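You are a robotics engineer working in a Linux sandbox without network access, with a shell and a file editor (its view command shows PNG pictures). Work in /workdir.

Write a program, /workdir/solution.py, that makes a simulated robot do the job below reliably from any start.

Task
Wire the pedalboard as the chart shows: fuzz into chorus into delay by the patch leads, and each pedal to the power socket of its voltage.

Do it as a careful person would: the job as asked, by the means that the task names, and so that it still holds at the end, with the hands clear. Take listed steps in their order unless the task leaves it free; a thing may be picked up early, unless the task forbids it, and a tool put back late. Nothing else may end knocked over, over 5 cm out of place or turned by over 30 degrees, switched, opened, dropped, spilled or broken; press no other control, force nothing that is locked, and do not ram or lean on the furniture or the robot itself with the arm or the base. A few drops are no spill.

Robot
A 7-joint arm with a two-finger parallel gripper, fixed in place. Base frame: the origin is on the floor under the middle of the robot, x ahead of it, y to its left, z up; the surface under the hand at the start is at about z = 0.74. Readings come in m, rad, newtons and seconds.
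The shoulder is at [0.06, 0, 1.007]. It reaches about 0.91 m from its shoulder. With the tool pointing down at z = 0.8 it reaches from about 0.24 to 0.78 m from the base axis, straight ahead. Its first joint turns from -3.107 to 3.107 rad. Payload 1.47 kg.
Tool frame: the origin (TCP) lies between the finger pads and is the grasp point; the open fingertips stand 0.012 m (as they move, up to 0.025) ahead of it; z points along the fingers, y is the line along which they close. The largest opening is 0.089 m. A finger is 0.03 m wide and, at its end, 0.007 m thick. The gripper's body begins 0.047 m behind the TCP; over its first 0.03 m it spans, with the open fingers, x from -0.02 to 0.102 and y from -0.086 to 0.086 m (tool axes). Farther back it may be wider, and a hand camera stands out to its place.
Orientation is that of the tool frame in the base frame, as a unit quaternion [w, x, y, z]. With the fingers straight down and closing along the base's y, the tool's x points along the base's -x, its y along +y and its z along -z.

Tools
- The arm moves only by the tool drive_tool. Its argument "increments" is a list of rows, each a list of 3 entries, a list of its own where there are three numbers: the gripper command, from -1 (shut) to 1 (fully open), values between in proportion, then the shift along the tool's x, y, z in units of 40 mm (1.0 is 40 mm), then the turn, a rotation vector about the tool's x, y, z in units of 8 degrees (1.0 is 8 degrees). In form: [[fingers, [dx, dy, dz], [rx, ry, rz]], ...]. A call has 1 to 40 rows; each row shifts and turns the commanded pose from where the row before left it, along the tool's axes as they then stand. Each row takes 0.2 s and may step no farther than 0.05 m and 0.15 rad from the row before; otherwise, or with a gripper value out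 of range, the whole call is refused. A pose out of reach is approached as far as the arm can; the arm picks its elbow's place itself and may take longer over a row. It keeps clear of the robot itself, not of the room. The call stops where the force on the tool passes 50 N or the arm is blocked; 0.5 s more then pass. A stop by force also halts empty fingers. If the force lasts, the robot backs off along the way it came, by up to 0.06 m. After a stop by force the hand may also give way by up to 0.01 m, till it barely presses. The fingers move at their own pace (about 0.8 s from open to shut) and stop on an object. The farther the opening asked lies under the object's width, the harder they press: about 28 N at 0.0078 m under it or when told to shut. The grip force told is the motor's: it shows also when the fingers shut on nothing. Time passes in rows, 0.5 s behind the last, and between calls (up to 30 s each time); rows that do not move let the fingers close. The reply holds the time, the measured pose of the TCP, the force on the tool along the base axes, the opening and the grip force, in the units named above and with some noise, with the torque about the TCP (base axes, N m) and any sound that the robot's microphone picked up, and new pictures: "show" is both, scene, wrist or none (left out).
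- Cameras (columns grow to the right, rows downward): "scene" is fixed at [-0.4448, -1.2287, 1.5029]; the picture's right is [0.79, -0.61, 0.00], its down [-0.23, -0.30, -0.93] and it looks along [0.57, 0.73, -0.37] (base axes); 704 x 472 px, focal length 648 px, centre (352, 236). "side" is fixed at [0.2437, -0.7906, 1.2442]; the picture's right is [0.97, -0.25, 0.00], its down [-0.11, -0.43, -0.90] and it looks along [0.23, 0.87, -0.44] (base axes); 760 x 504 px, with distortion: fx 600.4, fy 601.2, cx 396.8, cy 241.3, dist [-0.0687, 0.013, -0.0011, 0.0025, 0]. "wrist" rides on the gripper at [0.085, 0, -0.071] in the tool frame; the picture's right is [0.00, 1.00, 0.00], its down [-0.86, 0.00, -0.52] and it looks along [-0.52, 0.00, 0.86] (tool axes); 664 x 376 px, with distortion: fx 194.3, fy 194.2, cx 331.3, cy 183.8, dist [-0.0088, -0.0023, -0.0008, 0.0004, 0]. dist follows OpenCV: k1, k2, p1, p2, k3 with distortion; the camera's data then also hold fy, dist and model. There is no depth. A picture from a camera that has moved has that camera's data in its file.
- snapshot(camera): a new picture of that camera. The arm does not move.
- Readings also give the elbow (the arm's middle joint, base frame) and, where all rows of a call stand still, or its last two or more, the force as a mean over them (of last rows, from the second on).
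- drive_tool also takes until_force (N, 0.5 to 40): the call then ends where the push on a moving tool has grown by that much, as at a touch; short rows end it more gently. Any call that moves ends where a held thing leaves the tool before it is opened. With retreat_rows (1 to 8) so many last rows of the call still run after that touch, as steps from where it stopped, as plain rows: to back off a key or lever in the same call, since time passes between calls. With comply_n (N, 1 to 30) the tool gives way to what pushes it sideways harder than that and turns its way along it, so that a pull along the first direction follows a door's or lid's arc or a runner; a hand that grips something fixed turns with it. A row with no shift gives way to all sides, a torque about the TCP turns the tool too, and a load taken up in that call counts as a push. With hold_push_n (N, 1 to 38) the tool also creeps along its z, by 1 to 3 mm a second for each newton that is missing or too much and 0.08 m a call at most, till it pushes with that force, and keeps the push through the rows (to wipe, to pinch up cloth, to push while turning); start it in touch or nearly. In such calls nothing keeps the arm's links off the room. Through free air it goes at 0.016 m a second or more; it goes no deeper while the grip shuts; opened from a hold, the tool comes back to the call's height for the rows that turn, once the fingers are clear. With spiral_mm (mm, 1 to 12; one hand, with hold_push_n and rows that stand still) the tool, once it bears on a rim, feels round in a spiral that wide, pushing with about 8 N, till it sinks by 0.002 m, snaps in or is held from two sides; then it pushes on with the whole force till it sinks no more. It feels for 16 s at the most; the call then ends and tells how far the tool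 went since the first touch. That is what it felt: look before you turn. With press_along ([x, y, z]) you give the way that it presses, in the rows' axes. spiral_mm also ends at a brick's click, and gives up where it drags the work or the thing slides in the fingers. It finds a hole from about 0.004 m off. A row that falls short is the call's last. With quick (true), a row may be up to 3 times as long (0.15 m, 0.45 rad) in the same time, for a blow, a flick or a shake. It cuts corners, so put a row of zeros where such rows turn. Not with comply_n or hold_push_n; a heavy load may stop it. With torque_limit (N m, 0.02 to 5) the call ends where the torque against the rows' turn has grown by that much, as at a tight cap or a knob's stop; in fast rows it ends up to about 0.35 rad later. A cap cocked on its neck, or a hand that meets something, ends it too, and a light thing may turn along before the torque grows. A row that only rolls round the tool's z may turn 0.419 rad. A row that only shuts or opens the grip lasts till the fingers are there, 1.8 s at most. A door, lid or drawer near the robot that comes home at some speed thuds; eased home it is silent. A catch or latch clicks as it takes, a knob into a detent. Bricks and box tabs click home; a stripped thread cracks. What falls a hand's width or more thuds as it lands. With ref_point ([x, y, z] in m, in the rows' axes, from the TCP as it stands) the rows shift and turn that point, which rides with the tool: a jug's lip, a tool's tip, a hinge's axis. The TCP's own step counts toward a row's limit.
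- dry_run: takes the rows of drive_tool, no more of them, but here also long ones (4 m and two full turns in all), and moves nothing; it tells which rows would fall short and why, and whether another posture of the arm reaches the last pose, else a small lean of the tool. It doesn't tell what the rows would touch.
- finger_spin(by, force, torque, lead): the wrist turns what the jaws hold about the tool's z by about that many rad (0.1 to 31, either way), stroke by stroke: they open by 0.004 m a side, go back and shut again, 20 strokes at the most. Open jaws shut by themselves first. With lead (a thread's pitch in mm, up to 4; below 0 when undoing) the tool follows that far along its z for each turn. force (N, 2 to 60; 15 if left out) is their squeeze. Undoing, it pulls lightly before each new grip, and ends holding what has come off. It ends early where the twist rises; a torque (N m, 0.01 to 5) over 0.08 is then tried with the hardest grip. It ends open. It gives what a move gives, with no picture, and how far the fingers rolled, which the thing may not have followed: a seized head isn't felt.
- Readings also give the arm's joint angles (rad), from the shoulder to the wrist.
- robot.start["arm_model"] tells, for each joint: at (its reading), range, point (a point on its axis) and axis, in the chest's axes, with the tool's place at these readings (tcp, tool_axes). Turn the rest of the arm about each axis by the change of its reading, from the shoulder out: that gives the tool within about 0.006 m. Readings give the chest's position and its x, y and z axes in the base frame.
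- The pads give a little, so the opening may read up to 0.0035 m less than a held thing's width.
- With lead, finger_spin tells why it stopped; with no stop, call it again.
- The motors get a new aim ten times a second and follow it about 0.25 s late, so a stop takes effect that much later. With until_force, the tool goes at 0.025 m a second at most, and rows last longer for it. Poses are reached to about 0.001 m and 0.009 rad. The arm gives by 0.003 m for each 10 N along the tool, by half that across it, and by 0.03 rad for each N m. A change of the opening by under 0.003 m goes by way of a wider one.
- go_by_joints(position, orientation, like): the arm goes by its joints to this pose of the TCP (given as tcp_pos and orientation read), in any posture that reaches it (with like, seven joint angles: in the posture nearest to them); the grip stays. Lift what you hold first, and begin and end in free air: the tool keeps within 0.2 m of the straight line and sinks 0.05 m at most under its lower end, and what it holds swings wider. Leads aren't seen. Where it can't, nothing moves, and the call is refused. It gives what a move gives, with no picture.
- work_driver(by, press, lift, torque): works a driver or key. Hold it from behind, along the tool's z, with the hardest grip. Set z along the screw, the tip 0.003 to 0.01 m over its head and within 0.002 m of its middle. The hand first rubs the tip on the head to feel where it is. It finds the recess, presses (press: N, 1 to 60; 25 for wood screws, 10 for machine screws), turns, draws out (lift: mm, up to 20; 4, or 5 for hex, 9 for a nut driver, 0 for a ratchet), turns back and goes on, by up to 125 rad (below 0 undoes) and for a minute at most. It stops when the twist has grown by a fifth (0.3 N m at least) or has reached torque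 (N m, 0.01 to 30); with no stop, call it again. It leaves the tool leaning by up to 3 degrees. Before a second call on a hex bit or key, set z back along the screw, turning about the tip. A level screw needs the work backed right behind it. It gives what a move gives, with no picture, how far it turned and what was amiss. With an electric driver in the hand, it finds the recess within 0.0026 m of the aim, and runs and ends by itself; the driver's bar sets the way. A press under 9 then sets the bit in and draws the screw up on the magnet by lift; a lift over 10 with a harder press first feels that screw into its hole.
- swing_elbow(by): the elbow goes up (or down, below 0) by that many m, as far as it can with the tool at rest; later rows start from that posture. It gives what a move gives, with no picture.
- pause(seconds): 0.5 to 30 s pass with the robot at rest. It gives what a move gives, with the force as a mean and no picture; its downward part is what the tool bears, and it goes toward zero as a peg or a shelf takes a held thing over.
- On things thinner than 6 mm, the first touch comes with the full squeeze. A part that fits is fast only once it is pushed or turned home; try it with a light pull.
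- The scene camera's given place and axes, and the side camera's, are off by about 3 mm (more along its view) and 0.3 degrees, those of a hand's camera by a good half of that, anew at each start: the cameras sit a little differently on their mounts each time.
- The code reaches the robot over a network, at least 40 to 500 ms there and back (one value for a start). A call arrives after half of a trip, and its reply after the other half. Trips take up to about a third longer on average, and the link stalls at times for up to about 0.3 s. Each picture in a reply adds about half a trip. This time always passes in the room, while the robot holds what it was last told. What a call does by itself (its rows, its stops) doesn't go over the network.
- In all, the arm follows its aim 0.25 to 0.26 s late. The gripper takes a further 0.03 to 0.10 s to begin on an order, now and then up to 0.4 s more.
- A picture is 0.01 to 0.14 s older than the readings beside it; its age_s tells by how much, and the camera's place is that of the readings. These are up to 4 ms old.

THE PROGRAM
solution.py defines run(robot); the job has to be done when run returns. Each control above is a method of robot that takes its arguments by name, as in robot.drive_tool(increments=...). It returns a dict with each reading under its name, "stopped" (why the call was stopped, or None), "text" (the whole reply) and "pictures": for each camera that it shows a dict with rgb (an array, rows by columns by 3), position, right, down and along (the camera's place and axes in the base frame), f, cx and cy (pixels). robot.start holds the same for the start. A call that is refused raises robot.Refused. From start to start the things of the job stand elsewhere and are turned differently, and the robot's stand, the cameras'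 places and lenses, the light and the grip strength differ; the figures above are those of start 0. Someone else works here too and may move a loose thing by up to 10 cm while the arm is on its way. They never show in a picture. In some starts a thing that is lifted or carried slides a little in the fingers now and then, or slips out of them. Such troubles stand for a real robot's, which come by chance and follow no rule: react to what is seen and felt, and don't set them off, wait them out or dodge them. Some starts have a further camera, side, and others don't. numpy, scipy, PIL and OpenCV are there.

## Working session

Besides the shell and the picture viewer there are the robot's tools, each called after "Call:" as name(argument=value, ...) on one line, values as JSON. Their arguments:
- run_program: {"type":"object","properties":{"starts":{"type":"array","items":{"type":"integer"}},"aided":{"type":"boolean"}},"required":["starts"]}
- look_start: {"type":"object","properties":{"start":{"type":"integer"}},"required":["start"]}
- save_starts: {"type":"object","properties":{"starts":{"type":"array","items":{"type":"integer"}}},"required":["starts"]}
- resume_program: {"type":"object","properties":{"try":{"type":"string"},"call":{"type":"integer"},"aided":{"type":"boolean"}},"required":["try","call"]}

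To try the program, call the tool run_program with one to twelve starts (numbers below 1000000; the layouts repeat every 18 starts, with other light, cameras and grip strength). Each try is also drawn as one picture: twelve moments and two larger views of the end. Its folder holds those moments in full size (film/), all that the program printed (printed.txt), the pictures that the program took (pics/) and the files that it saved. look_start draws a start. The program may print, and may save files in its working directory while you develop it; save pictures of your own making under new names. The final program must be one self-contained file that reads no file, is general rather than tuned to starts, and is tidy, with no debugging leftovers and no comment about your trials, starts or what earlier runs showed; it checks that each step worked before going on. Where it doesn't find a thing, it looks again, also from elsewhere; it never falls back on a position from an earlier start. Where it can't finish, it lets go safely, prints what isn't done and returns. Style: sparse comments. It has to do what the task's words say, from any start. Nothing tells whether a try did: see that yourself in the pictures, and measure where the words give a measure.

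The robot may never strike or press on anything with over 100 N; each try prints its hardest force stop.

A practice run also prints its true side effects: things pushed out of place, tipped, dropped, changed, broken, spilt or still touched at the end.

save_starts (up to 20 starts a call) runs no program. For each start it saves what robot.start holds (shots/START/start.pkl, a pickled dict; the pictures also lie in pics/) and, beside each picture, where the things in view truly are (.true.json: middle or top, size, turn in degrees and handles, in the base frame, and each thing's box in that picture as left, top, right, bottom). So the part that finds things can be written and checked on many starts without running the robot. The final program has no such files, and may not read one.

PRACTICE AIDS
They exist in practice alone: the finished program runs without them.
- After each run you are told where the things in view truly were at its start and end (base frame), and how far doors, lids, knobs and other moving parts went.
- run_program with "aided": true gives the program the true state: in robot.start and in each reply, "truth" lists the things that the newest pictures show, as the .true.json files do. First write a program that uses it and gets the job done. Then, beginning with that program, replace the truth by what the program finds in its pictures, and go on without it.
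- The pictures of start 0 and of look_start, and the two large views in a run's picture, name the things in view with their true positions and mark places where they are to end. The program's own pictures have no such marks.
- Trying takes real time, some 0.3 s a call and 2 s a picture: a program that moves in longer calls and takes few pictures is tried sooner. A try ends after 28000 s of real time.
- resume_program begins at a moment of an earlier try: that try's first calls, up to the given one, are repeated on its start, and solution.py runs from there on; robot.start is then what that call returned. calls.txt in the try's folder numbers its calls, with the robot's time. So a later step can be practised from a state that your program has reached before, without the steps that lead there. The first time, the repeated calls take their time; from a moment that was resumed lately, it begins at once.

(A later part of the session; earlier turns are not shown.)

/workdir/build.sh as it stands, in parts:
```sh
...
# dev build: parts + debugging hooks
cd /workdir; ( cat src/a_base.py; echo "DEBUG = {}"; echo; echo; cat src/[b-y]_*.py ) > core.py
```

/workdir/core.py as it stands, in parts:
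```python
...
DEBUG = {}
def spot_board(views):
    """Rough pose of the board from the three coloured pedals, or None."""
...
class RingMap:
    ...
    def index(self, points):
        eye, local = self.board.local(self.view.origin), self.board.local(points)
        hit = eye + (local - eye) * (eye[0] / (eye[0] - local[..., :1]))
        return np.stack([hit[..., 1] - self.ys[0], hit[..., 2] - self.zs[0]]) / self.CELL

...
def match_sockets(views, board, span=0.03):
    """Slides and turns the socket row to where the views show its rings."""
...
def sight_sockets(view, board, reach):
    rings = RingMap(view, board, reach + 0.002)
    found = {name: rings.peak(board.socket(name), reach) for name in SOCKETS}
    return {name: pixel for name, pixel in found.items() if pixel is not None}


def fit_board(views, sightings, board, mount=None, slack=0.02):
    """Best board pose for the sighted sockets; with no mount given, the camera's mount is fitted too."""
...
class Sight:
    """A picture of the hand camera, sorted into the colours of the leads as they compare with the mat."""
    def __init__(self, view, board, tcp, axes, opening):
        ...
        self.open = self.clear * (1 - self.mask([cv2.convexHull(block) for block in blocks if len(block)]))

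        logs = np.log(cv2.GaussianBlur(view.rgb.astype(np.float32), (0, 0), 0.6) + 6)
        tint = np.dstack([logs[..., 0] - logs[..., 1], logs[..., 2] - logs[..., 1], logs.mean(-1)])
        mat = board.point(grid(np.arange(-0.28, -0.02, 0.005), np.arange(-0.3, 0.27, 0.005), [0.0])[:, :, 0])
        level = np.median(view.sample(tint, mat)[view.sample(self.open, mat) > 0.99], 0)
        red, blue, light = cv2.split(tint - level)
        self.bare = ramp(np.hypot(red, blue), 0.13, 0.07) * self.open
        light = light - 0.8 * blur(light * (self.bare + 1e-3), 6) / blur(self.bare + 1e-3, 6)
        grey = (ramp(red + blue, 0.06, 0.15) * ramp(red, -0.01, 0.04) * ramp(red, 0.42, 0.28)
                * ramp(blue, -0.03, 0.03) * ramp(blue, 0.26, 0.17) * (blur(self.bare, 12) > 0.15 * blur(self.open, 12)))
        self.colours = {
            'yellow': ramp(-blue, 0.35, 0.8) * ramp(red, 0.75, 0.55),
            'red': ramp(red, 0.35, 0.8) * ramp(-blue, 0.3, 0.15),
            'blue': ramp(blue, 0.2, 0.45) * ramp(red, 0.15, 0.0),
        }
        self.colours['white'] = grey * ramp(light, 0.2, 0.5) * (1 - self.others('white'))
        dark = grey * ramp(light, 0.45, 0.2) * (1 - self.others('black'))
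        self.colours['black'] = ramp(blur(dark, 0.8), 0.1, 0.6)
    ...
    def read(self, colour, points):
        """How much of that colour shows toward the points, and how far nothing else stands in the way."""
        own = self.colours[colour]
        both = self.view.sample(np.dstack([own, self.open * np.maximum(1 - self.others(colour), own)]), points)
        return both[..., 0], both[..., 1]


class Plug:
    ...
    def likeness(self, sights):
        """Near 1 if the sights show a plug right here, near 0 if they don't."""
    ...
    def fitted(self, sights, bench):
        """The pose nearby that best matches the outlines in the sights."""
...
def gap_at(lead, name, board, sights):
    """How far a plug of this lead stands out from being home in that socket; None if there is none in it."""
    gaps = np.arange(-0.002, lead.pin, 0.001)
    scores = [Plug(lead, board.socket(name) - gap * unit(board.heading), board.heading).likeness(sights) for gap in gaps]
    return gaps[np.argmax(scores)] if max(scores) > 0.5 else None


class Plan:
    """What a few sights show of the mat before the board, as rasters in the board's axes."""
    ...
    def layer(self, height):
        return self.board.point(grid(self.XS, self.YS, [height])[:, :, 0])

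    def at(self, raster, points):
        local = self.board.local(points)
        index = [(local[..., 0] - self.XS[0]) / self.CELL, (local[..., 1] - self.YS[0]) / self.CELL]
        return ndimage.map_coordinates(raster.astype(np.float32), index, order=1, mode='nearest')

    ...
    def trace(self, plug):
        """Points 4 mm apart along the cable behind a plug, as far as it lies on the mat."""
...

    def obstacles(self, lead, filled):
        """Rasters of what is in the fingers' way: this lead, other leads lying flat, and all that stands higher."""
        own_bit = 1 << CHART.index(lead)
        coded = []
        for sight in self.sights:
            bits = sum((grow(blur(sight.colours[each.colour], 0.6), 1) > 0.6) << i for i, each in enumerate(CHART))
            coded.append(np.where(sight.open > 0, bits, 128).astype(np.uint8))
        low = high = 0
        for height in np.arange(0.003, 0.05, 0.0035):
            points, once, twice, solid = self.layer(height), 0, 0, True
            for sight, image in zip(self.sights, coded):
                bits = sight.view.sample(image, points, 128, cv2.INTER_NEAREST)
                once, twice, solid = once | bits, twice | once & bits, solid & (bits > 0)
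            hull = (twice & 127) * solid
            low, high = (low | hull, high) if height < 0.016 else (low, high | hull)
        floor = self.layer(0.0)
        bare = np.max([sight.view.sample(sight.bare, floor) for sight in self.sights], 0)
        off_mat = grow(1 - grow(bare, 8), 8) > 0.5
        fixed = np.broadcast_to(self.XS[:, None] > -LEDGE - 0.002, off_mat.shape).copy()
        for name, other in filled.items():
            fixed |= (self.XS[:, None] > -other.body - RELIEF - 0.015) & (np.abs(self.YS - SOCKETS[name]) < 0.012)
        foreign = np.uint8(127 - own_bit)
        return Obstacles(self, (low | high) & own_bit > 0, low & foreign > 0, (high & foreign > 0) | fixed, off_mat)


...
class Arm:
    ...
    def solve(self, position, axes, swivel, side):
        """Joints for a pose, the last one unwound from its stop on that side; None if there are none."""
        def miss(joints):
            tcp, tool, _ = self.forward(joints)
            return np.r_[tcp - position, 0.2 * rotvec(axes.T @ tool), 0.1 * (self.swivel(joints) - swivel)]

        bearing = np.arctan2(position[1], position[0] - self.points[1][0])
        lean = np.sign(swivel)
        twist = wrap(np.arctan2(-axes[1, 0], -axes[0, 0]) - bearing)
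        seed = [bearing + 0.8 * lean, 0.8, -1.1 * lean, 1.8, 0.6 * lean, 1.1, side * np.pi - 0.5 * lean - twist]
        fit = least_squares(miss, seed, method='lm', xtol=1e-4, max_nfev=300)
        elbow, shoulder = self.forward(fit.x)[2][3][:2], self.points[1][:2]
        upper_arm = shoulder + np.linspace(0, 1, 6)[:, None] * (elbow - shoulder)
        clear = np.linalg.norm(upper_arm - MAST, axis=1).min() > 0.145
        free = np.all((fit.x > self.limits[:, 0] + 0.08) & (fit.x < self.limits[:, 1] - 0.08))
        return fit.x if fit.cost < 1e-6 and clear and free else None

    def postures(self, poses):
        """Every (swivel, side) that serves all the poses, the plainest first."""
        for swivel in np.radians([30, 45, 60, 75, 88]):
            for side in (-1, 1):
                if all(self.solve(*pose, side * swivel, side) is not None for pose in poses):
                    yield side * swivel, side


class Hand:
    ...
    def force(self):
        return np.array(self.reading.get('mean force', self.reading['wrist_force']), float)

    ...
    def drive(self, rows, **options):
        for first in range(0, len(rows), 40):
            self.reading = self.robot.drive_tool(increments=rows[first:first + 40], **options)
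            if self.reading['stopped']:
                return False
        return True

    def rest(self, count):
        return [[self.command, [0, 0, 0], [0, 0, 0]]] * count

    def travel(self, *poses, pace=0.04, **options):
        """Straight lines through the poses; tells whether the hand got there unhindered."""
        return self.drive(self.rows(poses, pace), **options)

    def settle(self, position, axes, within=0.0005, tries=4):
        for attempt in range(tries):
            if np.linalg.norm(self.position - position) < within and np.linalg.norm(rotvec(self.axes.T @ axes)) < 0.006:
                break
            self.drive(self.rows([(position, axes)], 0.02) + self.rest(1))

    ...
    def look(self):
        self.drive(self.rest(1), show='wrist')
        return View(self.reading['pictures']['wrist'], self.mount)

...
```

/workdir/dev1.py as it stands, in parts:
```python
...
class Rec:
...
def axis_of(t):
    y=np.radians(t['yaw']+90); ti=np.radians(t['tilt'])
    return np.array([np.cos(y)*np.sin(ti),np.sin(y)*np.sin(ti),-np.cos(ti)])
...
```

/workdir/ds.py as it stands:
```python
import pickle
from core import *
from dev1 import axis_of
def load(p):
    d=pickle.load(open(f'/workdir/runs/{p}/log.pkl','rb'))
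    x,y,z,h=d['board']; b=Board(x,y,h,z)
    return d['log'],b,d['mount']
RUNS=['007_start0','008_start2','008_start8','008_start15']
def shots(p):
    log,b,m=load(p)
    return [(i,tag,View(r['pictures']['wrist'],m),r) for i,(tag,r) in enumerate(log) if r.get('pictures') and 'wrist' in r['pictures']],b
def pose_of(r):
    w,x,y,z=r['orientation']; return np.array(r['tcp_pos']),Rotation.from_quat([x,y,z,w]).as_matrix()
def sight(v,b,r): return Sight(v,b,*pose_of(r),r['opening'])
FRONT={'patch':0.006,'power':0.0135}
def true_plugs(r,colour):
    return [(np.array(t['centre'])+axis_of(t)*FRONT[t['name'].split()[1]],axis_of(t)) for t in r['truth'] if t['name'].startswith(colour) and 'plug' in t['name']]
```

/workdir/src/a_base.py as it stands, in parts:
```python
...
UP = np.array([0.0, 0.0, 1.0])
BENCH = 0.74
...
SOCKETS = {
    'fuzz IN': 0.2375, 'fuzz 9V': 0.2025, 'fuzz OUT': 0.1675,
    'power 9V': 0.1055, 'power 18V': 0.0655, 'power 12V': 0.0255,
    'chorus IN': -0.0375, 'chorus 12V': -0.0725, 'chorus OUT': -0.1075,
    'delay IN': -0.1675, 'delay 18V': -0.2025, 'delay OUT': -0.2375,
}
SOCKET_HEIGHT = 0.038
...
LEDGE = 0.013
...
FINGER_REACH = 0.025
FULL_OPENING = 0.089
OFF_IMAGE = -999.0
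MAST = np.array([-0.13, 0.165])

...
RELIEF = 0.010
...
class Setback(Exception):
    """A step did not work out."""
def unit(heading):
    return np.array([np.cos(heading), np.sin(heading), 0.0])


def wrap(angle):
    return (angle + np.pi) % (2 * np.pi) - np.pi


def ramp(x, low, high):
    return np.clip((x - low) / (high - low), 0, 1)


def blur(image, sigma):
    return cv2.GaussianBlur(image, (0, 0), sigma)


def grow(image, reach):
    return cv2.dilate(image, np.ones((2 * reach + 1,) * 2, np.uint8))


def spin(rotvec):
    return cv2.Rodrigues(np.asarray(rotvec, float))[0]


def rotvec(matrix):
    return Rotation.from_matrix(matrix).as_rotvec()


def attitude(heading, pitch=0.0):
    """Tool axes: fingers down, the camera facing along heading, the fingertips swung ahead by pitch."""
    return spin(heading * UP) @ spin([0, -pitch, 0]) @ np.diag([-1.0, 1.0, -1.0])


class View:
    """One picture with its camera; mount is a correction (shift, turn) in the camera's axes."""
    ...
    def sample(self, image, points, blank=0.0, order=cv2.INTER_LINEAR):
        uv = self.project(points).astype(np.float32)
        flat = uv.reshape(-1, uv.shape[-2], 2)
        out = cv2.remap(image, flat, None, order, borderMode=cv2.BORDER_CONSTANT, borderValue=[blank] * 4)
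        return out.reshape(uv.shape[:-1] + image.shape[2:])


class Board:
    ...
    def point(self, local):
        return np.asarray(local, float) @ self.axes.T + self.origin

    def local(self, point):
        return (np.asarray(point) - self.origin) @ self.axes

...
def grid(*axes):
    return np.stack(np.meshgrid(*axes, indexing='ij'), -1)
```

View /workdir/tmp/a.png

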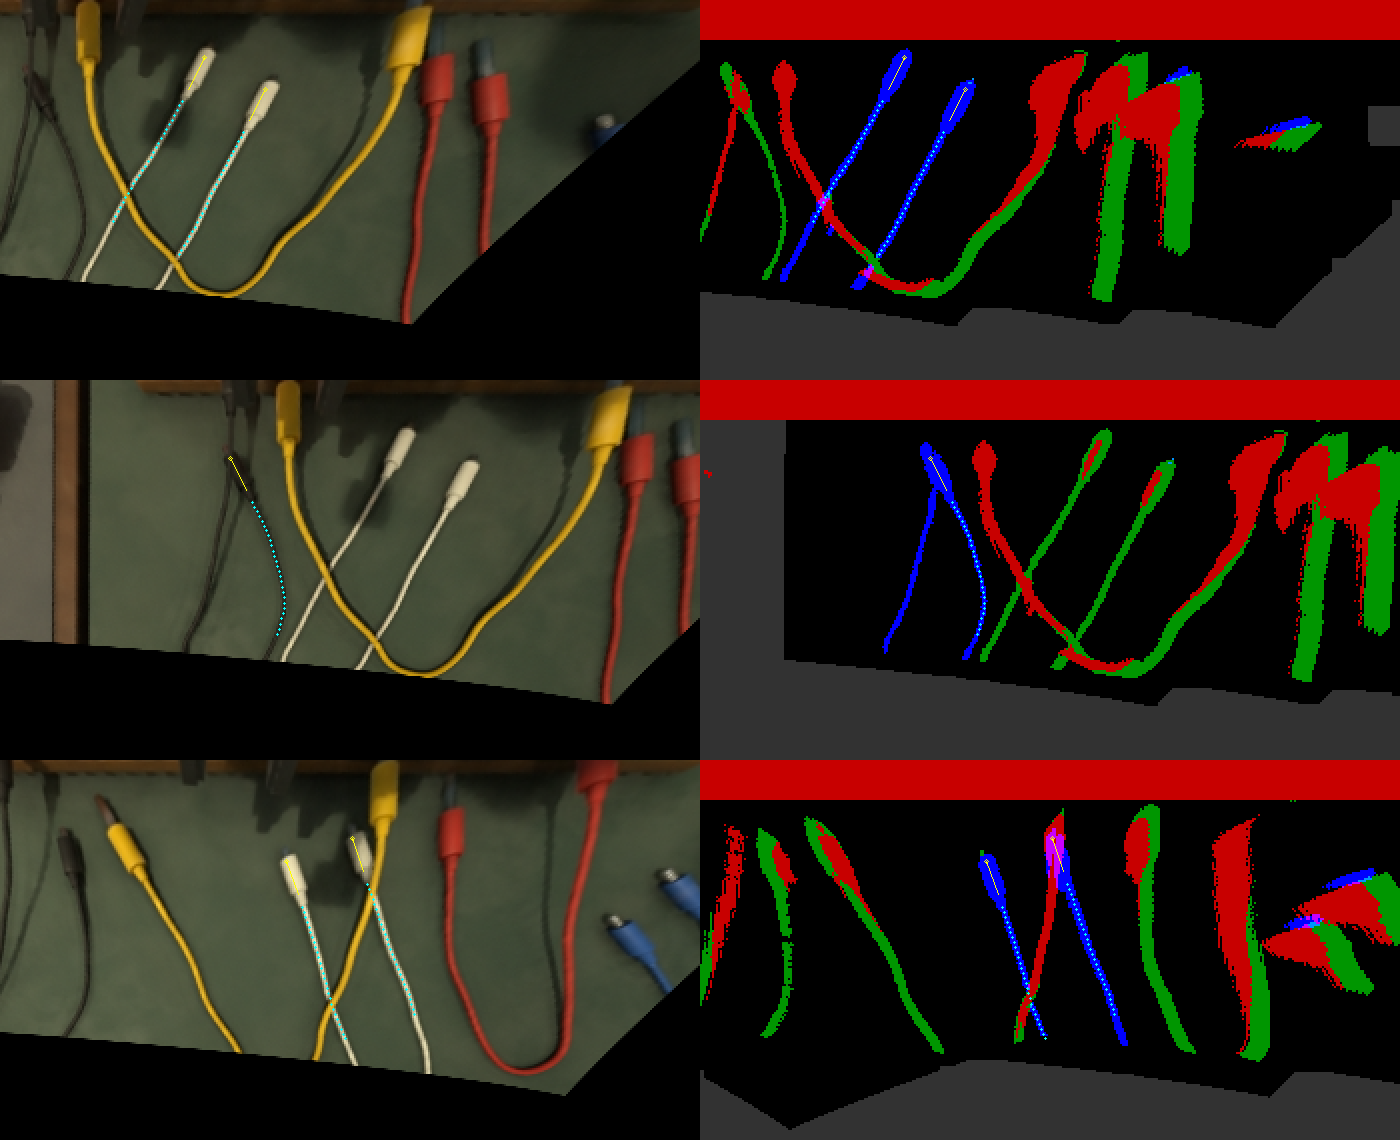

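```bash
cd /workdir; python3 - <<'E'
s=open('src/c_leads.py').read()
a=s.index("    def obstacles(self"); 
s=s[:a]+'''
class Grip(NamedTuple):
    """A place to take hold of a lead: on the body of a plug, or on the cable behind it."""
    plug: Plug
    spot: np.ndarray
    heading: float
    radius: float
    cost: float

    @property
    def on_body(self):
        return self.radius == self.plug.lead.radius


class Clutter:
    """What is in the fingers' way: the lead itself, other leads lying flat, and all that stands higher."""

    def __init__(self, plan, lead, filled):
        self.plan, self.board, self.lead = plan, plan.board, lead
        unseen, own = 128, 1 << CHART.index(lead)
        coded = []
        for sight in plan.sights:
            bits = sum((grow(blur(sight.colours[each.colour], 0.6), 1) > 0.6) << i for i, each in enumerate(CHART))
            coded.append(np.where(sight.open > 0, bits, unseen).astype(np.uint8))
        low = high = 0
        for height in np.arange(0.003, 0.05, 0.0035):
            points, once, twice, solid = plan.layer(height), 0, 0, True
            for sight, image in zip(plan.sights, coded):
                bits = sight.view.sample(image, points, unseen, cv2.INTER_NEAREST)
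                once, twice, solid = once | bits, twice | once & bits, solid & (bits > 0)
            low, high = (low | twice * solid, high) if height < 0.016 else (low, high | twice * solid)
        bare = np.max([sight.view.sample(sight.bare, plan.layer(0.0)) for sight in plan.sights], 0)
        self.off_mat = grow(1 - grow(bare, 8), 8) > 0.5
        xs, ys = np.moveaxis(grid(plan.XS, plan.YS), -1, 0)
        tall = (high & (unseen - 1 - own) > 0) | (xs > -LEDGE)
        for name, other in filled.items():
            tall |= (xs > -other.body - RELIEF - 0.012) & (np.abs(ys - SOCKETS[name]) < 0.010)
        self.own = (low | high) & own > 0
        self.others = np.maximum(2.0 * (low & (unseen - 1 - own) > 0), 6.0 * grow((tall | self.off_mat).astype(np.uint8), 2))

    def crowding(self, spots, heading, radius, margin=0):
        """How badly fingers around something of this radius would be hindered at each spot."""
        foot = grid(np.linspace(-0.015, 0.015, 11), np.linspace(-1, 1, 21) * (radius + PLAY + 0.008), [0.0]).reshape(-1, 3)
        points = np.asarray(spots)[..., None, :] + foot @ spin(heading * UP).T
        own = self.plan.at(self.own, points[..., np.abs(foot[:, 1]) > radius + 0.0045, :])
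        turn = heading - self.board.heading
        overhang = self.board.local(spots)[..., 0] + 0.058 * abs(np.sin(turn)) + 0.015 * abs(np.cos(turn))
        return self.plan.at(grow(self.others, margin), points).mean(-1) + 3 * own.mean(-1) + 2 * ramp(overhang, -0.006, 0.004)

    def grips(self, plug):
        def facing(heading):
            return heading if np.cos(heading - self.board.heading) > -0.1 else heading + np.pi

        lead = self.lead
        for extra in (0.0, 0.004, 0.008):
            spot, heading = plug.nose - (GRIP_BEHIND + extra) * plug.axis, facing(plug.heading)
            yield Grip(plug, spot, heading, lead.radius, self.crowding(spot, heading, lead.radius) + 10 * extra)
        cable = self.plan.trace(plug)
        for i in range(3, len(cable) - 4):
            ahead, here, behind = cable[max(i - 4, 0)], cable[i], cable[i + 4]
            spot, heading = (ahead + 2 * here + behind) / 4, facing(np.arctan2(*(ahead - behind)[1::-1]))
            bend = np.linalg.norm(spot - here)
            yield Grip(plug, spot, heading, lead.cable,
                       self.crowding(spot, heading, lead.cable) + 0.45 + 0.008 * i + 60 * max(bend - 0.001, 0))

    def resting_place(self, grip, turns, anchor):
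        """Where to take a grip, and by which of the turns, so that the plug comes to lie in the clear."""
        moves = grid(np.arange(-0.09, 0.041, 0.01), np.arange(-0.1, 0.101, 0.01), [0.0]).reshape(-1, 3)
        spots = grip.spot + moves @ self.board.axes.T
        options = []
        for turn in turns:
            heading = grip.plug.heading + turn
            holds = spots + spin(turn * UP) @ (grip.plug.nose - GRIP_BEHIND * grip.plug.axis - grip.spot)
            tips = holds + unit(heading) * (GRIP_BEHIND + self.lead.pin)
            cost = (self.crowding(holds, heading, self.lead.radius, 5) + self.crowding(holds, heading, self.lead.radius)
                    + 0.2 * self.plan.at(grow(self.others, 3), tips) + 1.5 * np.linalg.norm(moves, axis=1)
                    + 0.5 * abs(wrap(heading - bearing(grip.spot))) + 20 * np.maximum(-0.15 - self.board.local(holds)[:, 0], 0))
            if not grip.on_body:
                cost += 5 * np.maximum(moves[:, 0] + 0.02, 0) + 0.5 * sum(
                    self.crowding(grip.spot + share * (spots - grip.spot), grip.heading + share * turn, grip.radius)
                    for share in (0.5, 1.0))
            if anchor is not None:
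                cost += 30 * np.maximum(np.linalg.norm(holds - anchor, axis=1) - TETHER, 0)
            options.append((cost.min(), spots[cost.argmin()], turn))
        return min(options, key=lambda option: option[0])[1:]


'''
s=s.replace("* ramp(blue, -0.03, 0.03) * ramp(blue, 0.26, 0.17) * (blur(self.bare, 12) > 0.15 * blur(self.open, 12)))","* ramp(blue, -0.03, 0.03) * ramp(blue, 0.26, 0.17))")
s=s.replace("        light = light - 0.8","        self.open *= blur(self.bare, 12) > 0.15 * blur(self.open, 12)\n        light = light - 0.8")
open('src/c_leads.py','w').write(s)

s=open('src/a_base.py').read()
s=s.replace("OFF_IMAGE = -999.0\n","PLAY = 0.0045\nGRIP_BEHIND = 0.018\nTETHER = 0.27\nOFF_IMAGE = -999.0\n")
s=s.replace('''def wrap(angle):''','''def bearing(point):
    return np.arctan2(point[1], point[0] - SHOULDER[0])


def wrap(angle):''').replace("MAST = np","SHOULDER = np.array([0.06, 0.0])\nMAST = np")
open('src/a_base.py','w').write(s)

s=open('src/d_hand.py').read()
s=s.replace('''        bearing = np.arctan2(position[1], position[0] - self.points[1][0])
        lean = np.sign(swivel)
        twist = wrap(np.arctan2(-axes[1, 0], -axes[0, 0]) - bearing)
        seed = [bearing + 0.8 * lean,''','''        lean = np.sign(swivel)
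        twist = wrap(np.arctan2(-axes[1, 0], -axes[0, 0]) - bearing(position))
        seed = [bearing(position) + 0.8 * lean,''')
s=s.replace("self.limits[:, 0] + 0.08) & (fit.x < self.limits[:, 1] - 0.08)","self.limits[:, 0] + 0.12) & (fit.x < self.limits[:, 1] - 0.12)")
s=s.replace("[30, 45, 60, 75, 88]","[35, 50, 65, 80]")
a=s.index("    def settle(")
s=s[:a]+'''    def settle(self, position, axes, within):
        for attempt in range(4):
            if np.linalg.norm(self.position - position) < within and np.linalg.norm(rotvec(self.axes.T @ axes)) < 0.007:
                break
            self.drive(self.rows([(position, axes)], 0.02) + self.rest(1))

    def set_opening(self, opening):
        self.command = 2 * opening / FULL_OPENING - 1

    def fingers(self, opening):
        self.set_opening(opening)
        self.drive(self.rest(1))

    def look(self, *poses):
        """A picture of the hand camera, after going through the poses."""
        rows = self.rows(poses, 0.04) + self.rest(2)
        self.drive(rows[:-40])
        if not self.drive(rows[-40:], show='wrist'):
            self.drive(self.rest(2), show='wrist')
        return View(self.reading['pictures']['wrist'], self.mount)

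    @property
    def side(self):
        return 1 if self.reading['joint angles'][6] > 0 else -1

    def prepare(self, poses, clearings):
        """Takes up a posture that serves all the poses; it is changed high up, at one of the clearings."""
        joints = np.array(self.reading['joint angles'])
        now = self.arm.swivel(joints)
        same = self.arm.solve(self.position, self.axes, now, self.side)
        if same is not None and np.abs(same - joints).max() < 0.3 and now * self.side > 0.35:
            if all(self.arm.solve(*pose, now, self.side) is not None for pose in poses):
                return
        for swivel, side in self.arm.postures(poses):
            for position in clearings:
                axes = attitude(bearing(position) + 0.2 * side)
                like = self.arm.solve(position, axes, swivel, side)
                if like is None:
                    continue
                raised = np.r_[self.position[:2], max(self.position[2], position[2] - 0.1)]
                self.travel((raised, self.axes), (position, attitude(bearing(position) + 0.2 * self.side)))
                try:
                    self.reading = self.robot.go_by_joints(
                        position=position.tolist(), like=like.tolist(),
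                        orientation=Rotation.from_matrix(axes).as_quat()[[3, 0, 1, 2]].tolist())
                    return
                except self.robot.Refused:
                    continue
        raise Setback('no posture of the arm serves')


'''
open('src/d_hand.py','w').write(s)
E
cat > src/e_job.py <<'E'
class Job:
    TRAVEL = 0.11

    def __init__(self, robot):
        self.robot, self.hand = robot, Hand(robot)
        self.board = None
        self.filled = {}
        self.places = {}
        self.mishaps = []

    def pose(self, x, y, z, turn=0.0, pitch=0.0):
        return self.board.point([x, y, z]), attitude(self.board.heading + turn, pitch)

    def prepare(self, poses):
        left = np.clip(self.board.local(poses[0][0])[1], -0.15, 0.15)
        self.hand.prepare(poses, [self.board.point([-0.12, y, 0.24]) for y in (left, 0.0, -0.15)])

    def route(self, position, axes):
        """Poses that lead the empty hand to a pose, above the pedals and the leads."""
        level, here = self.board.origin[2] + self.TRAVEL, self.hand.position
        corners = [(np.r_[here[:2], level], self.hand.axes)] if here[2] < level - 0.005 else []
        corners += [(np.r_[position[:2], level], axes)] if position[2] < level - 0.005 else []
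        return corners + [(position, axes)]

    def sight(self, *poses):
        view = self.hand.look(*poses)
        return Sight(view, self.board, self.hand.position, self.hand.axes, self.hand.reading['opening'])

    def sights_from(self, eyes):
        """Sights with the camera at these places in the board's axes, starting with the nearer end of the list."""
        poses = []
        for x, y, z in eyes:
            eye = self.board.point([min(x, -0.045), y, z])
            tcp = eye + 0.085 * unit(bearing(eye)) - 0.071 * UP
            tcp[:2] *= min(1.0, 0.735 / np.linalg.norm(tcp[:2]))
            poses.append((tcp, attitude(bearing(tcp))))
        if np.linalg.norm(poses[-1][0] - self.hand.position) < np.linalg.norm(poses[0][0] - self.hand.position):
            poses.reverse()
        self.prepare(poses)
        self.hand.set_opening(0.02)
        return [self.sight(*self.route(*pose)) for pose in poses]

    # Finding the board

    def glance_for_board(self):
        views = [View(picture) for picture in self.robot.start['pictures'].values()]
        board = self.board or spot_board(views)
        if board is not None:
            yield board.point([-0.13, 0, 0.2])
        for way in (0.4, -0.3, 1.1, -1.0):
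            yield 0.48 * unit(way) + (BENCH + 0.3) * UP

    def survey(self):
        """Finds the board, then measures it and the camera's mount on the rings of the sockets."""
        hand = self.hand
        for position in self.glance_for_board():
            pose = position, attitude(bearing(position), 0.1)
            hand.prepare([pose], [np.r_[position[:2], BENCH + 0.26]])
            raised = np.r_[hand.position[:2], max(hand.position[2], position[2] - 0.08)]
            board = spot_board([hand.look((raised, hand.axes), pose)])
            if board is None:
                continue
            self.board = board
            far = [(-0.12, 0.15, 0.11, 0, 0.3), (-0.12, -0.1, 0.11, -0.1, 0.3)]
            near = [(-0.05, -0.17, 0.085, -0.1, 0), (-0.06, -0.05, 0.085, -0.7, 0), (-0.08, 0.05, 0.1, -0.6, 0.4),
                    (-0.06, 0.05, 0.085, 0.25, 0), (-0.05, 0.2, 0.085, 0, 0)]
            self.prepare([self.pose(*station) for station in far + near])
            views = [hand.look(self.pose(*station)) for station in far]
            self.board = match_sockets(views, self.board)
            if sum(len(sight_sockets(view, self.board, 0.005)) for view in views) < (12 - len(self.filled)) / 2:
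                continue
            views += [hand.look(self.pose(*station)) for station in near]
            for reach in (0.005, 0.003, 0.002):
                sightings = [sight_sockets(View(view.picture, hand.mount), self.board, reach) for view in views]
                self.board, hand.mount, misses = fit_board(views, sightings, self.board)
            if np.sum(misses < 0.6) >= 2 * (12 - len(self.filled)):
                return
        raise Setback('the pedalboard is not to be found')

    def follow_board(self, sights):
        """Corrects the board's pose for small slides; tells whether the empty sockets are where they should be."""
        sightings, expected = [], 0
        for sight in sights:
            free = sight.clear * (1 - np.max([sight.colours[c] for c in ('yellow', 'white')], 0))
            names = [name for name in SOCKETS if name not in self.filled
                     and abs(self.board.local(sight.view.origin)[1] - SOCKETS[name]) < 0.13
                     and sight.view.sample(cv2.erode(free, np.ones((7, 7))), self.board.socket(name)[None])[0] > 0.5]
            found = sight_sockets(sight.view, self.board, 0.004)
            sightings.append({name: found[name] for name in names if name in found})
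            expected += len(names)
        count = sum(map(len, sightings))
        DEBUG['follow'] = (count, expected)
        if count < expected / 3:
            return False
        if count:
            self.board = fit_board([sight.view for sight in sights], sightings, self.board, self.hand.mount, 0.0004)[0]
        return True

    # Finding the plugs

    def locate(self, lead):
        """Close sights of the loose plugs of a lead, as a plan, and those plugs."""
        loose = sum(name not in self.filled for name in lead.sockets)
        sweeps = [[(x, y, z) for y in (-0.24, -0.08, 0.08, 0.24)] for x, z in ((-0.2, 0.24), (-0.1, 0.2), (-0.28, 0.22))]
        for attempt in range(8):
            if lead not in self.places:
                if not sweeps:
                    break
                plan = Plan(self.board, self.sights_from(sweeps.pop(0)))
                for each in CHART:
                    for plug in plan.plugs(each)[:1] if any(name not in self.filled for name in each.sockets) else []:
                        self.places[each] = plug.middle
                continue
            x, y, _ = self.board.local(self.places[lead])
            sights = self.sights_from([(x - 0.095, y - 0.085, 0.2), (x - 0.035, y, 0.19), (x - 0.095, y + 0.085, 0.2)])
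            if not self.follow_board(sights):
                self.survey()
                self.places.clear()
                continue
            plan = Plan(self.board, sights)
            plugs = plan.plugs(lead)[:loose]
            if not plugs:
                del self.places[lead]
                continue
            near = [plug for plug in plugs if np.linalg.norm(plug.middle - self.places[lead]) < 0.07]
            self.places[lead] = np.mean([plug.middle for plug in near or plugs[:1]], 0)
            if near:
                return plan, plugs
        raise Setback(f'no loose plug of the {lead.colour} lead is to be found')

    def inspect(self, names):
        """How far the plugs in these sockets stand out from being home; None where there is no plug."""
        lefts = [SOCKETS[name] for name in names]
        span = np.linspace(min(lefts) - 0.03, max(lefts) + 0.03, 2 + int(np.ptp(lefts) / 0.12))
        sights = self.sights_from([(-0.05, y, 0.18) for y in span])
        return {name: gap_at(lead, name, self.board, [sight for sight in sights if
                                                      abs(self.board.local(sight.view.origin)[1] - SOCKETS[name]) < 0.13])
                for lead in CHART for name in lead.sockets if name in names}

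    # Handling

    def grip_pose(self, spot, heading):
        return np.r_[spot[:2], self.board.origin[2] + FINGER_REACH + 0.0013], attitude(heading)

    def socket_pose(self, lead, name, gap=0.0):
        return self.pose(-GRIP_BEHIND - gap, SOCKETS[name], SOCKET_HEIGHT + FINGER_REACH + 0.0013 - lead.radius)

    def holding(self, radius):
        opening = self.hand.reading['opening']
        return abs(opening - 2 * radius) < 0.0012 if radius > 0.004 else 0.0008 < opening < 2 * radius + 0.0015

    def choose(self, clutter, plugs):
        """The most promising grip, and the socket to go to; none if the plug has to be laid out afresh first."""
        lead, board = clutter.lead, self.board
        free = sorted((name for name in lead.sockets if name not in self.filled), key=SOCKETS.get)
        plugs = sorted(plugs, key=lambda plug: board.local(plug.middle)[1])
        if len(plugs) < len(free):
            free.sort(key=lambda name: np.linalg.norm(board.socket(name) - plugs[0].middle))
        options = []
        for plug, name in zip(plugs, free):
            ready = (abs(plug.nose[2] - board.origin[2] - lead.radius) < 0.003 and abs(plug.rise) < 0.12
                     and np.cos(plug.heading - board.heading) > 0
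                     and any(self.hand.arm.postures([self.grip_pose(plug.middle, plug.heading), self.socket_pose(lead, name)])))
            covers = sum(ramp(abs(board.local(other.middle)[1] - SOCKETS[name]), 0.09, 0.02) for other in plugs if other is not plug)
            for grip in clutter.grips(plug):
                tried = sum(np.linalg.norm((grip.spot - spot)[:2]) < 0.012 for spot in self.mishaps)
                direct = ready and grip.on_body
                options.append((grip.cost + 0.4 * tried + (0.35 * covers if direct else 0.2 * grip.on_body), grip, name if direct else None))
        DEBUG['options'] = options
        return min(options, key=lambda option: option[0])[1:]

    def take(self, plan, grip):
        """Shuts the fingers on the grip; gives the plug's pose as last seen."""
        hand, plug, bench = self.hand, grip.plug, self.board.origin[2]
        position, axes = self.grip_pose(grip.spot, grip.heading)
        hand.set_opening(2 * (grip.radius + PLAY))
        sight = self.sight(*self.route(position + 0.06 * UP + 0.008 * unit(grip.heading), axes))
        if grip.on_body:
            again = plug.fitted([sight], bench)
            DEBUG['again'] = again, again.likeness([sight])
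            if again.likeness([sight]) < 0.4 or np.linalg.norm((again.nose - plug.nose)[:2]) > 0.005:
                raise Setback('the plug is no longer where it was')
            plug = plug.fitted(plan.sights + [sight], bench)
            position, axes = self.grip_pose(grip.spot + plug.middle - grip.plug.middle, grip.heading + plug.heading - grip.plug.heading)
        self.mishaps.append(grip.spot)
        if hand.travel((position + 0.04 * UP, axes), (position + 0.017 * UP, axes), pace=0.005, until_force=4):
            hand.settle(position + 0.017 * UP, axes, 0.001)
            hand.travel((position - 0.0006 * UP * (not grip.on_body), axes), pace=0.003, until_force=4)
        if hand.position[2] - position[2] > max(grip.radius - 0.002, 0.0012):
            raise Setback('the fingers do not get down to the lead')
        hand.fingers(0)
        if not self.holding(grip.radius):
            raise Setback('the fingers did not shut on the lead alone')
        return plug

    def let_go(self, back=0.0):
        hand = self.hand
        hand.fingers(max(hand.reading['opening'], 0.004) + 0.008)
        position = hand.position + back * hand.axes[:, 0]
        clear = np.r_[position[:2], max(position[2], self.board.origin[2] + 0.085)]
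        for attempt in range(3):
            if hand.travel((position, hand.axes), (clear, hand.axes), pace=0.005, until_force=5):
                break
            hand.fingers(min(hand.reading['opening'] + 0.008, 0.04))
            position, clear = hand.position + 0.01 * hand.axes[:, 0], clear + 0.015 * hand.axes[:, 0]

    def carry(self, radius, *poses):
        arrived = self.hand.travel(*poses, pace=0.005, until_force=6)
        if not self.holding(radius):
            raise Setback('the lead slipped from the fingers')
        return arrived

    def lay_out(self, clutter, grip):
        """Takes the held lead to where its plug lies in the clear, and lets go."""
        hand, lead = self.hand, grip.plug.lead
        natural = wrap(bearing(grip.spot) - grip.plug.heading)
        turns = [turn for turn in (0.0, natural / 2, natural)
                 if np.cos(grip.heading + turn - self.board.heading) > 0 or turn == 0]
        anchor = next((self.board.socket(name) for name in lead.sockets if name in self.filled), None)
        spot, turn = clutter.resting_place(grip, turns, anchor)
        DEBUG['rest'] = spot, turn
        position, axes = self.grip_pose(spot, grip.heading + turn)
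        level = position[2] + (0.055 if grip.on_body else 0.006)
        self.carry(grip.radius, (np.r_[hand.position[:2], max(level, hand.position[2])], hand.axes), (np.r_[position[:2], level], axes))
        hand.travel((np.r_[hand.position[:2], position[2] + 0.001], hand.axes), pace=0.005, until_force=4)
        self.places[lead] = hand.position + spin(turn * UP) @ (grip.plug.middle - grip.spot) * [1, 1, 0] - 0.02 * UP
        self.let_go()

    def push_home(self, lead, name, tip):
        """Pushes the held plug into the socket; tells whether it went home."""
        hand = self.hand
        socket, way, axes = self.board.socket(name), unit(self.board.heading), attitude(self.board.heading)
        depth = (hand.position + hand.axes @ tip - socket) @ way
        hand.travel((hand.position + (lead.pin + 0.006 - depth) * way, axes), pace=0.0015, until_force=14)
        depth = (hand.position + hand.axes @ tip - socket) @ way
        DEBUG['depth'] = depth
        return 'snap' in str(hand.reading.get('heard')) and depth > lead.pin - 0.006

    def plug_in(self, plug, name):
        """Carries the held plug to the socket and seats it; tells whether that worked."""
        hand, lead, board = self.hand, plug.lead, self.board
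        ahead = -hand.axes[:, 0] * [1, 1, 0]
        reach = (plug.nose - hand.position) @ ahead + lead.pin
        tip = hand.axes.T @ (reach * ahead + (board.origin[2] + lead.radius - hand.position[2]) * UP)
        DEBUG['tip'] = tip
        self.sight()
        aside = np.copysign(0.04, board.local(hand.position)[1] - SOCKETS[name])
        raised = np.r_[hand.position[:2], board.origin[2] + 0.085]
        if not self.carry(lead.radius, (raised, hand.axes), self.pose(-reach - 0.035, SOCKETS[name] + aside, 0.085)):
            return False
        if not self.follow_board([self.sight()]):
            return False
        way, axes = unit(self.board.heading), attitude(self.board.heading)
        mouth = self.board.socket(name) - axes @ tip
        if not self.carry(lead.radius, (mouth - 0.012 * way + 0.026 * UP, axes), (mouth - 0.008 * way, axes)):
            return False
        self.sight()
        for rise in (0.0, 0.002, -0.002):
            hand.settle(mouth - 0.004 * way + rise * UP, axes, 0.0005)
            if self.push_home(lead, name, tip):
                return True
            hand.travel(((hand.position - ((hand.position - mouth) @ way + 0.006) * way), hand.axes), pace=0.002, until_force=16)
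            if not self.holding(lead.radius):
                raise Setback('the lead slipped from the fingers')
        return False

    def advance(self, lead):
        """One step toward having this lead plugged in."""
        plan, plugs = self.locate(lead)
        clutter = Clutter(plan, lead, self.filled)
        grip, name = self.choose(clutter, plugs)
        self.prepare([self.grip_pose(grip.spot, grip.heading)] + ([self.socket_pose(lead, name)] if name else []))
        try:
            plug = self.take(plan, grip)
            firm = self.hand.position[2] - self.board.origin[2] - FINGER_REACH < lead.radius - 0.003
            if name and firm and self.plug_in(plug, name):
                self.filled[name] = lead
                self.mishaps.clear()
                others = [other.middle for other in plugs if other is not grip.plug]
                self.places[lead] = others[0] if others else self.places[lead]
                self.let_go(0.006)
            else:
                self.lay_out(clutter, grip)
        except Setback:
            self.let_go()
            raise

    def work(self):
        self.survey()
        for lead in CHART:
            for attempt in range(14):
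                if all(name in self.filled for name in lead.sockets):
                    break
                try:
                    self.advance(lead)
                except Setback as setback:
                    print(f'{lead.colour} lead: {setback}')
        print(self.inspect([name for lead in CHART for name in lead.sockets]))
        self.hand.travel(*self.route(*self.pose(-0.15, 0, 0.24)))


def run(robot):
    Job(robot).work()
E
./build.sh
cat > dev3.py <<'E'
import pickle, time, traceback, functools
import core
from core import *
from dev1 import Rec, axis_of
FRONT={'patch':0.006,'power':0.0135}
def truth(job,colour):
    for tag,r in reversed(job.robot.log):
        if r.get('pictures') and 'truth' in r:
            return [(np.array(t['centre'])+axis_of(t)*FRONT[t['name'].split()[1]],axis_of(t)) for t in r['truth'] if t['name'].startswith(colour) and 'plug' in t['name']]
    return []
def mm(x): return np.round(np.asarray(x)*1000,1).tolist()
def loc(job,p): return np.round(job.board.local(p)*1000).astype(int).tolist()
def P(job,*a): print('%5.0f'%job.hand.reading['time'],*a)
def hook(name,after=None,before=None):
    f=getattr(Job,name)
    @functools.wraps(f)
    def g(job,*a,**k):
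        old=job.robot.tag; job.robot.tag=name if name not in('sight','carry') else old
        if before: before(job,*a)
        try: out=f(job,*a,**k)
        finally: job.robot.tag=old
        if after: after(job,out,*a)
        return out
    setattr(Job,name,g)
def a_survey(j,o): P(j,'survey',j.board.origin.round(4),round(np.degrees(j.board.heading),2),mm(j.hand.mount))
def b_follow(j,s): j._b=j.board
def a_follow(j,o,s):
    d=j._b.local(j.board.origin); t=np.degrees(j.board.heading-j._b.heading)
    if not o or np.linalg.norm(d)>0.0005 or abs(t)>0.15 or DEBUG['follow'][0]<0.6*DEBUG['follow'][1]: P(j,'  follow',o,DEBUG['follow'],mm(d[:2]),round(t,2))
def a_locate(j,o,lead):
    T=truth(j,lead.colour)
    P(j,lead.colour,'; '.join('%s %d like %.2f err %s'%(loc(j,p.nose),np.degrees(wrap(p.heading-j.board.heading)),p.like,round(min([np.linalg.norm(p.nose-t[0]) for t in T]+[9])*1000,1) if T else '') for p in o[1]))
def a_choose(j,o,c,plugs):
    g,name=o; best={}
    for cost,gr,n in DEBUG['options']:
        k=(plugs.index(gr.plug),'B' if gr.on_body else 'c'); best[k]=min(best.get(k,99),cost)
    P(j,'  ->',name or 'SHIFT',loc(j,g.spot)[:2],'body' if g.on_body else 'cable','%.2f'%g.cost,{'%d%s'%k:round(float(v),2) for k,v in best.items()})
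    j.robot.log.append(('note',dict(kind='choose',board=(*j.board.origin,j.board.heading),colour=c.lead.colour,filled={k:v.colour for k,v in j.filled.items()},spot=g.spot,heading=g.heading)))
def a_take(j,o,plan,g): P(j,'  took open %.1f tip z %.1f F'%(j.hand.reading['opening']*1000,(j.hand.position[2]-j.board.origin[2]-FINGER_REACH)*1000),j.hand.force.round(1).tolist())
def a_sight(j,o,*a):
    h=j.hand
    if j.robot.tag=='plug_in':
        T=truth(j,j._lead.colour)
        j.robot.log.append(('note',dict(kind='held',tip=DEBUG['tip'],colour=j._lead.colour)))
        if T:
            n,ax=min(T,key=lambda t:np.linalg.norm(t[0]-h.position)); d=h.axes.T@(n+ax*j._lead.pin-h.position)-DEBUG['tip']
            if np.abs(d).max()>0.0017: P(j,'  IN-HAND tip off',mm(d),'axis',(h.axes.T@ax).round(2).tolist())
def b_plug(j,plug,name): j._lead=plug.lead
def a_push(j,o,lead,name,tip): P(j,'  push',o,'depth %.1f'%(DEBUG['depth']*1000),j.hand.reading.get('heard'),(j.hand.reading['stopped'] or 'no stop')[:17])
def a_carry(j,o,*a):
    if not o: P(j,'  carry stopped',j.hand.reading['stopped'][:90],loc(j,j.hand.position))
def a_lay(j,o,c,g): P(j,'  laid',loc(j,DEBUG['rest'][0])[:2],round(np.degrees(DEBUG['rest'][1])))
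def b_let(j,*a):
    if j.robot.tag=='': P(j,'  let go: open %.1f at'%(j.hand.reading['opening']*1000),loc(j,j.hand.position)) if not a else None
hook('survey',a_survey); hook('follow_board',a_follow,b_follow); hook('locate',a_locate); hook('choose',a_choose); hook('take',a_take); hook('sight',a_sight)
hook('plug_in',None,b_plug); hook('push_home',a_push); hook('carry',a_carry); hook('lay_out',a_lay); hook('let_go',None,b_let); hook('inspect')
def run(robot):
    robot=Rec(robot); j=Job(robot)
    try: j.work()
    except Exception: traceback.print_exc(file=__import__('sys').stdout)
    finally:
        print('calls',len(robot.log),'time',j.hand.reading['time'])
        pickle.dump(dict(log=robot.log,board=(*j.board.origin,j.board.heading),mount=j.hand.mount),open('log.pkl','wb'))
E
cat > solution.py <<'E'
import sys
sys.path.insert(0,'/workdir')
from dev3 import run
E
cat > t12.py <<'E'
from ds import *
import time
for p,i,c in [('008_start2',84,3),('008_start2',84,2),('008_start15',108,3),('008_start2',19,0)]:
    S,b=shots(p); k=[j for j,s in enumerate(S) if s[0]==i][0]; g=S[k:k+3]
    log=load(p)[0]
    class R: start=log[0][1]
    j=Job(R); j.board=b; lead=CHART[c]
    t0=time.time(); sights=[sight(v,b,r) for i,t,v,r in g]; print(j.follow_board(sights),DEBUG['follow'],b.local(j.board.origin)*1000); plan=Plan(b,sights); plugs=plan.plugs(lead); cl=Clutter(plan,lead,{'fuzz 9V':CHART[2]} if i==84 else {})
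    grip,name=j.choose(cl,plugs); print(name,b.local(grip.spot).round(3),grip.on_body,[round(o[0],2) for o in DEBUG['options']][:30])
    s,t=cl.resting_place(grip,[0,0.2],None); print(b.local(s).round(3),t,time.time()-t0)
E
python3 t12.py | sed 's/np.float64//g;s/np.float32//g'
```

```text
True (2, 5) [-0.88489228  0.35163734  0.        ]
chorus 12V [-0.068  0.039  0.007] True [(0.0), (0.04), (0.08), (0.47), (0.48), (0.49), (0.5), (0.51), (0.51), (0.52), (0.53), (0.54), (0.55), (0.55), (0.56), (0.57), (0.58), (0.59), (0.59), (0.6), (0.61), (0.62), (0.79), (0.57), (0.39), (0.43), (0.47), (0.48), (0.49), (0.5)]
[-0.088  0.049  0.007] 0.2 3.1596460342407227
True (2, 5) [-0.88489228  0.35163734  0.        ]
None [-0.141  0.169  0.007] False [(1.23), (0.88), (0.71), (1.0), (1.07), (1.21), (1.32), (1.39), (1.38), (1.37), (1.26), (1.11), (1.01), (0.86), (0.78), (0.71), (0.62), (0.59), (0.59), (0.61), (0.65), (0.69), (0.71)]
[-0.171  0.209  0.007] 0 3.167578935623169
True (6, 7) [ 1.46030268 -0.31162218  0.        ]
power 12V [-0.078  0.01   0.007] True [(3.11), (2.95), (2.81), (1.48), (1.25), (0.99), (0.77), (0.66), (0.57), (0.52), (0.53), (0.54), (0.55), (0.55), (0.56), (0.57), (0.58), (0.59), (0.59), (0.6), (0.61), (0.62), (0.63), (0.13), (0.17), (0.21), (0.47), (0.49), (0.56), (0.66)]
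[-0.088  0.04   0.007] 0 2.9927401542663574
True (2, 2) [-0.08383871  1.31546768  0.        ]
fuzz OUT [-0.137  0.115  0.007] True [(0.92), (0.83), (0.74), (1.3), (1.23), (1.12), (1.05), (0.98), (0.89), (0.75), (0.6), (0.54), (0.55), (0.55), (0.56), (0.57), (0.58), (0.59), (0.59), (0.6), (0.61), (0.66), (1.29), (0.21), (0.23), (0.24), (0.48), (0.48), (0.49), (0.5)]
[-0.097  0.155  0.007] 0.2 3.7812259197235107
```

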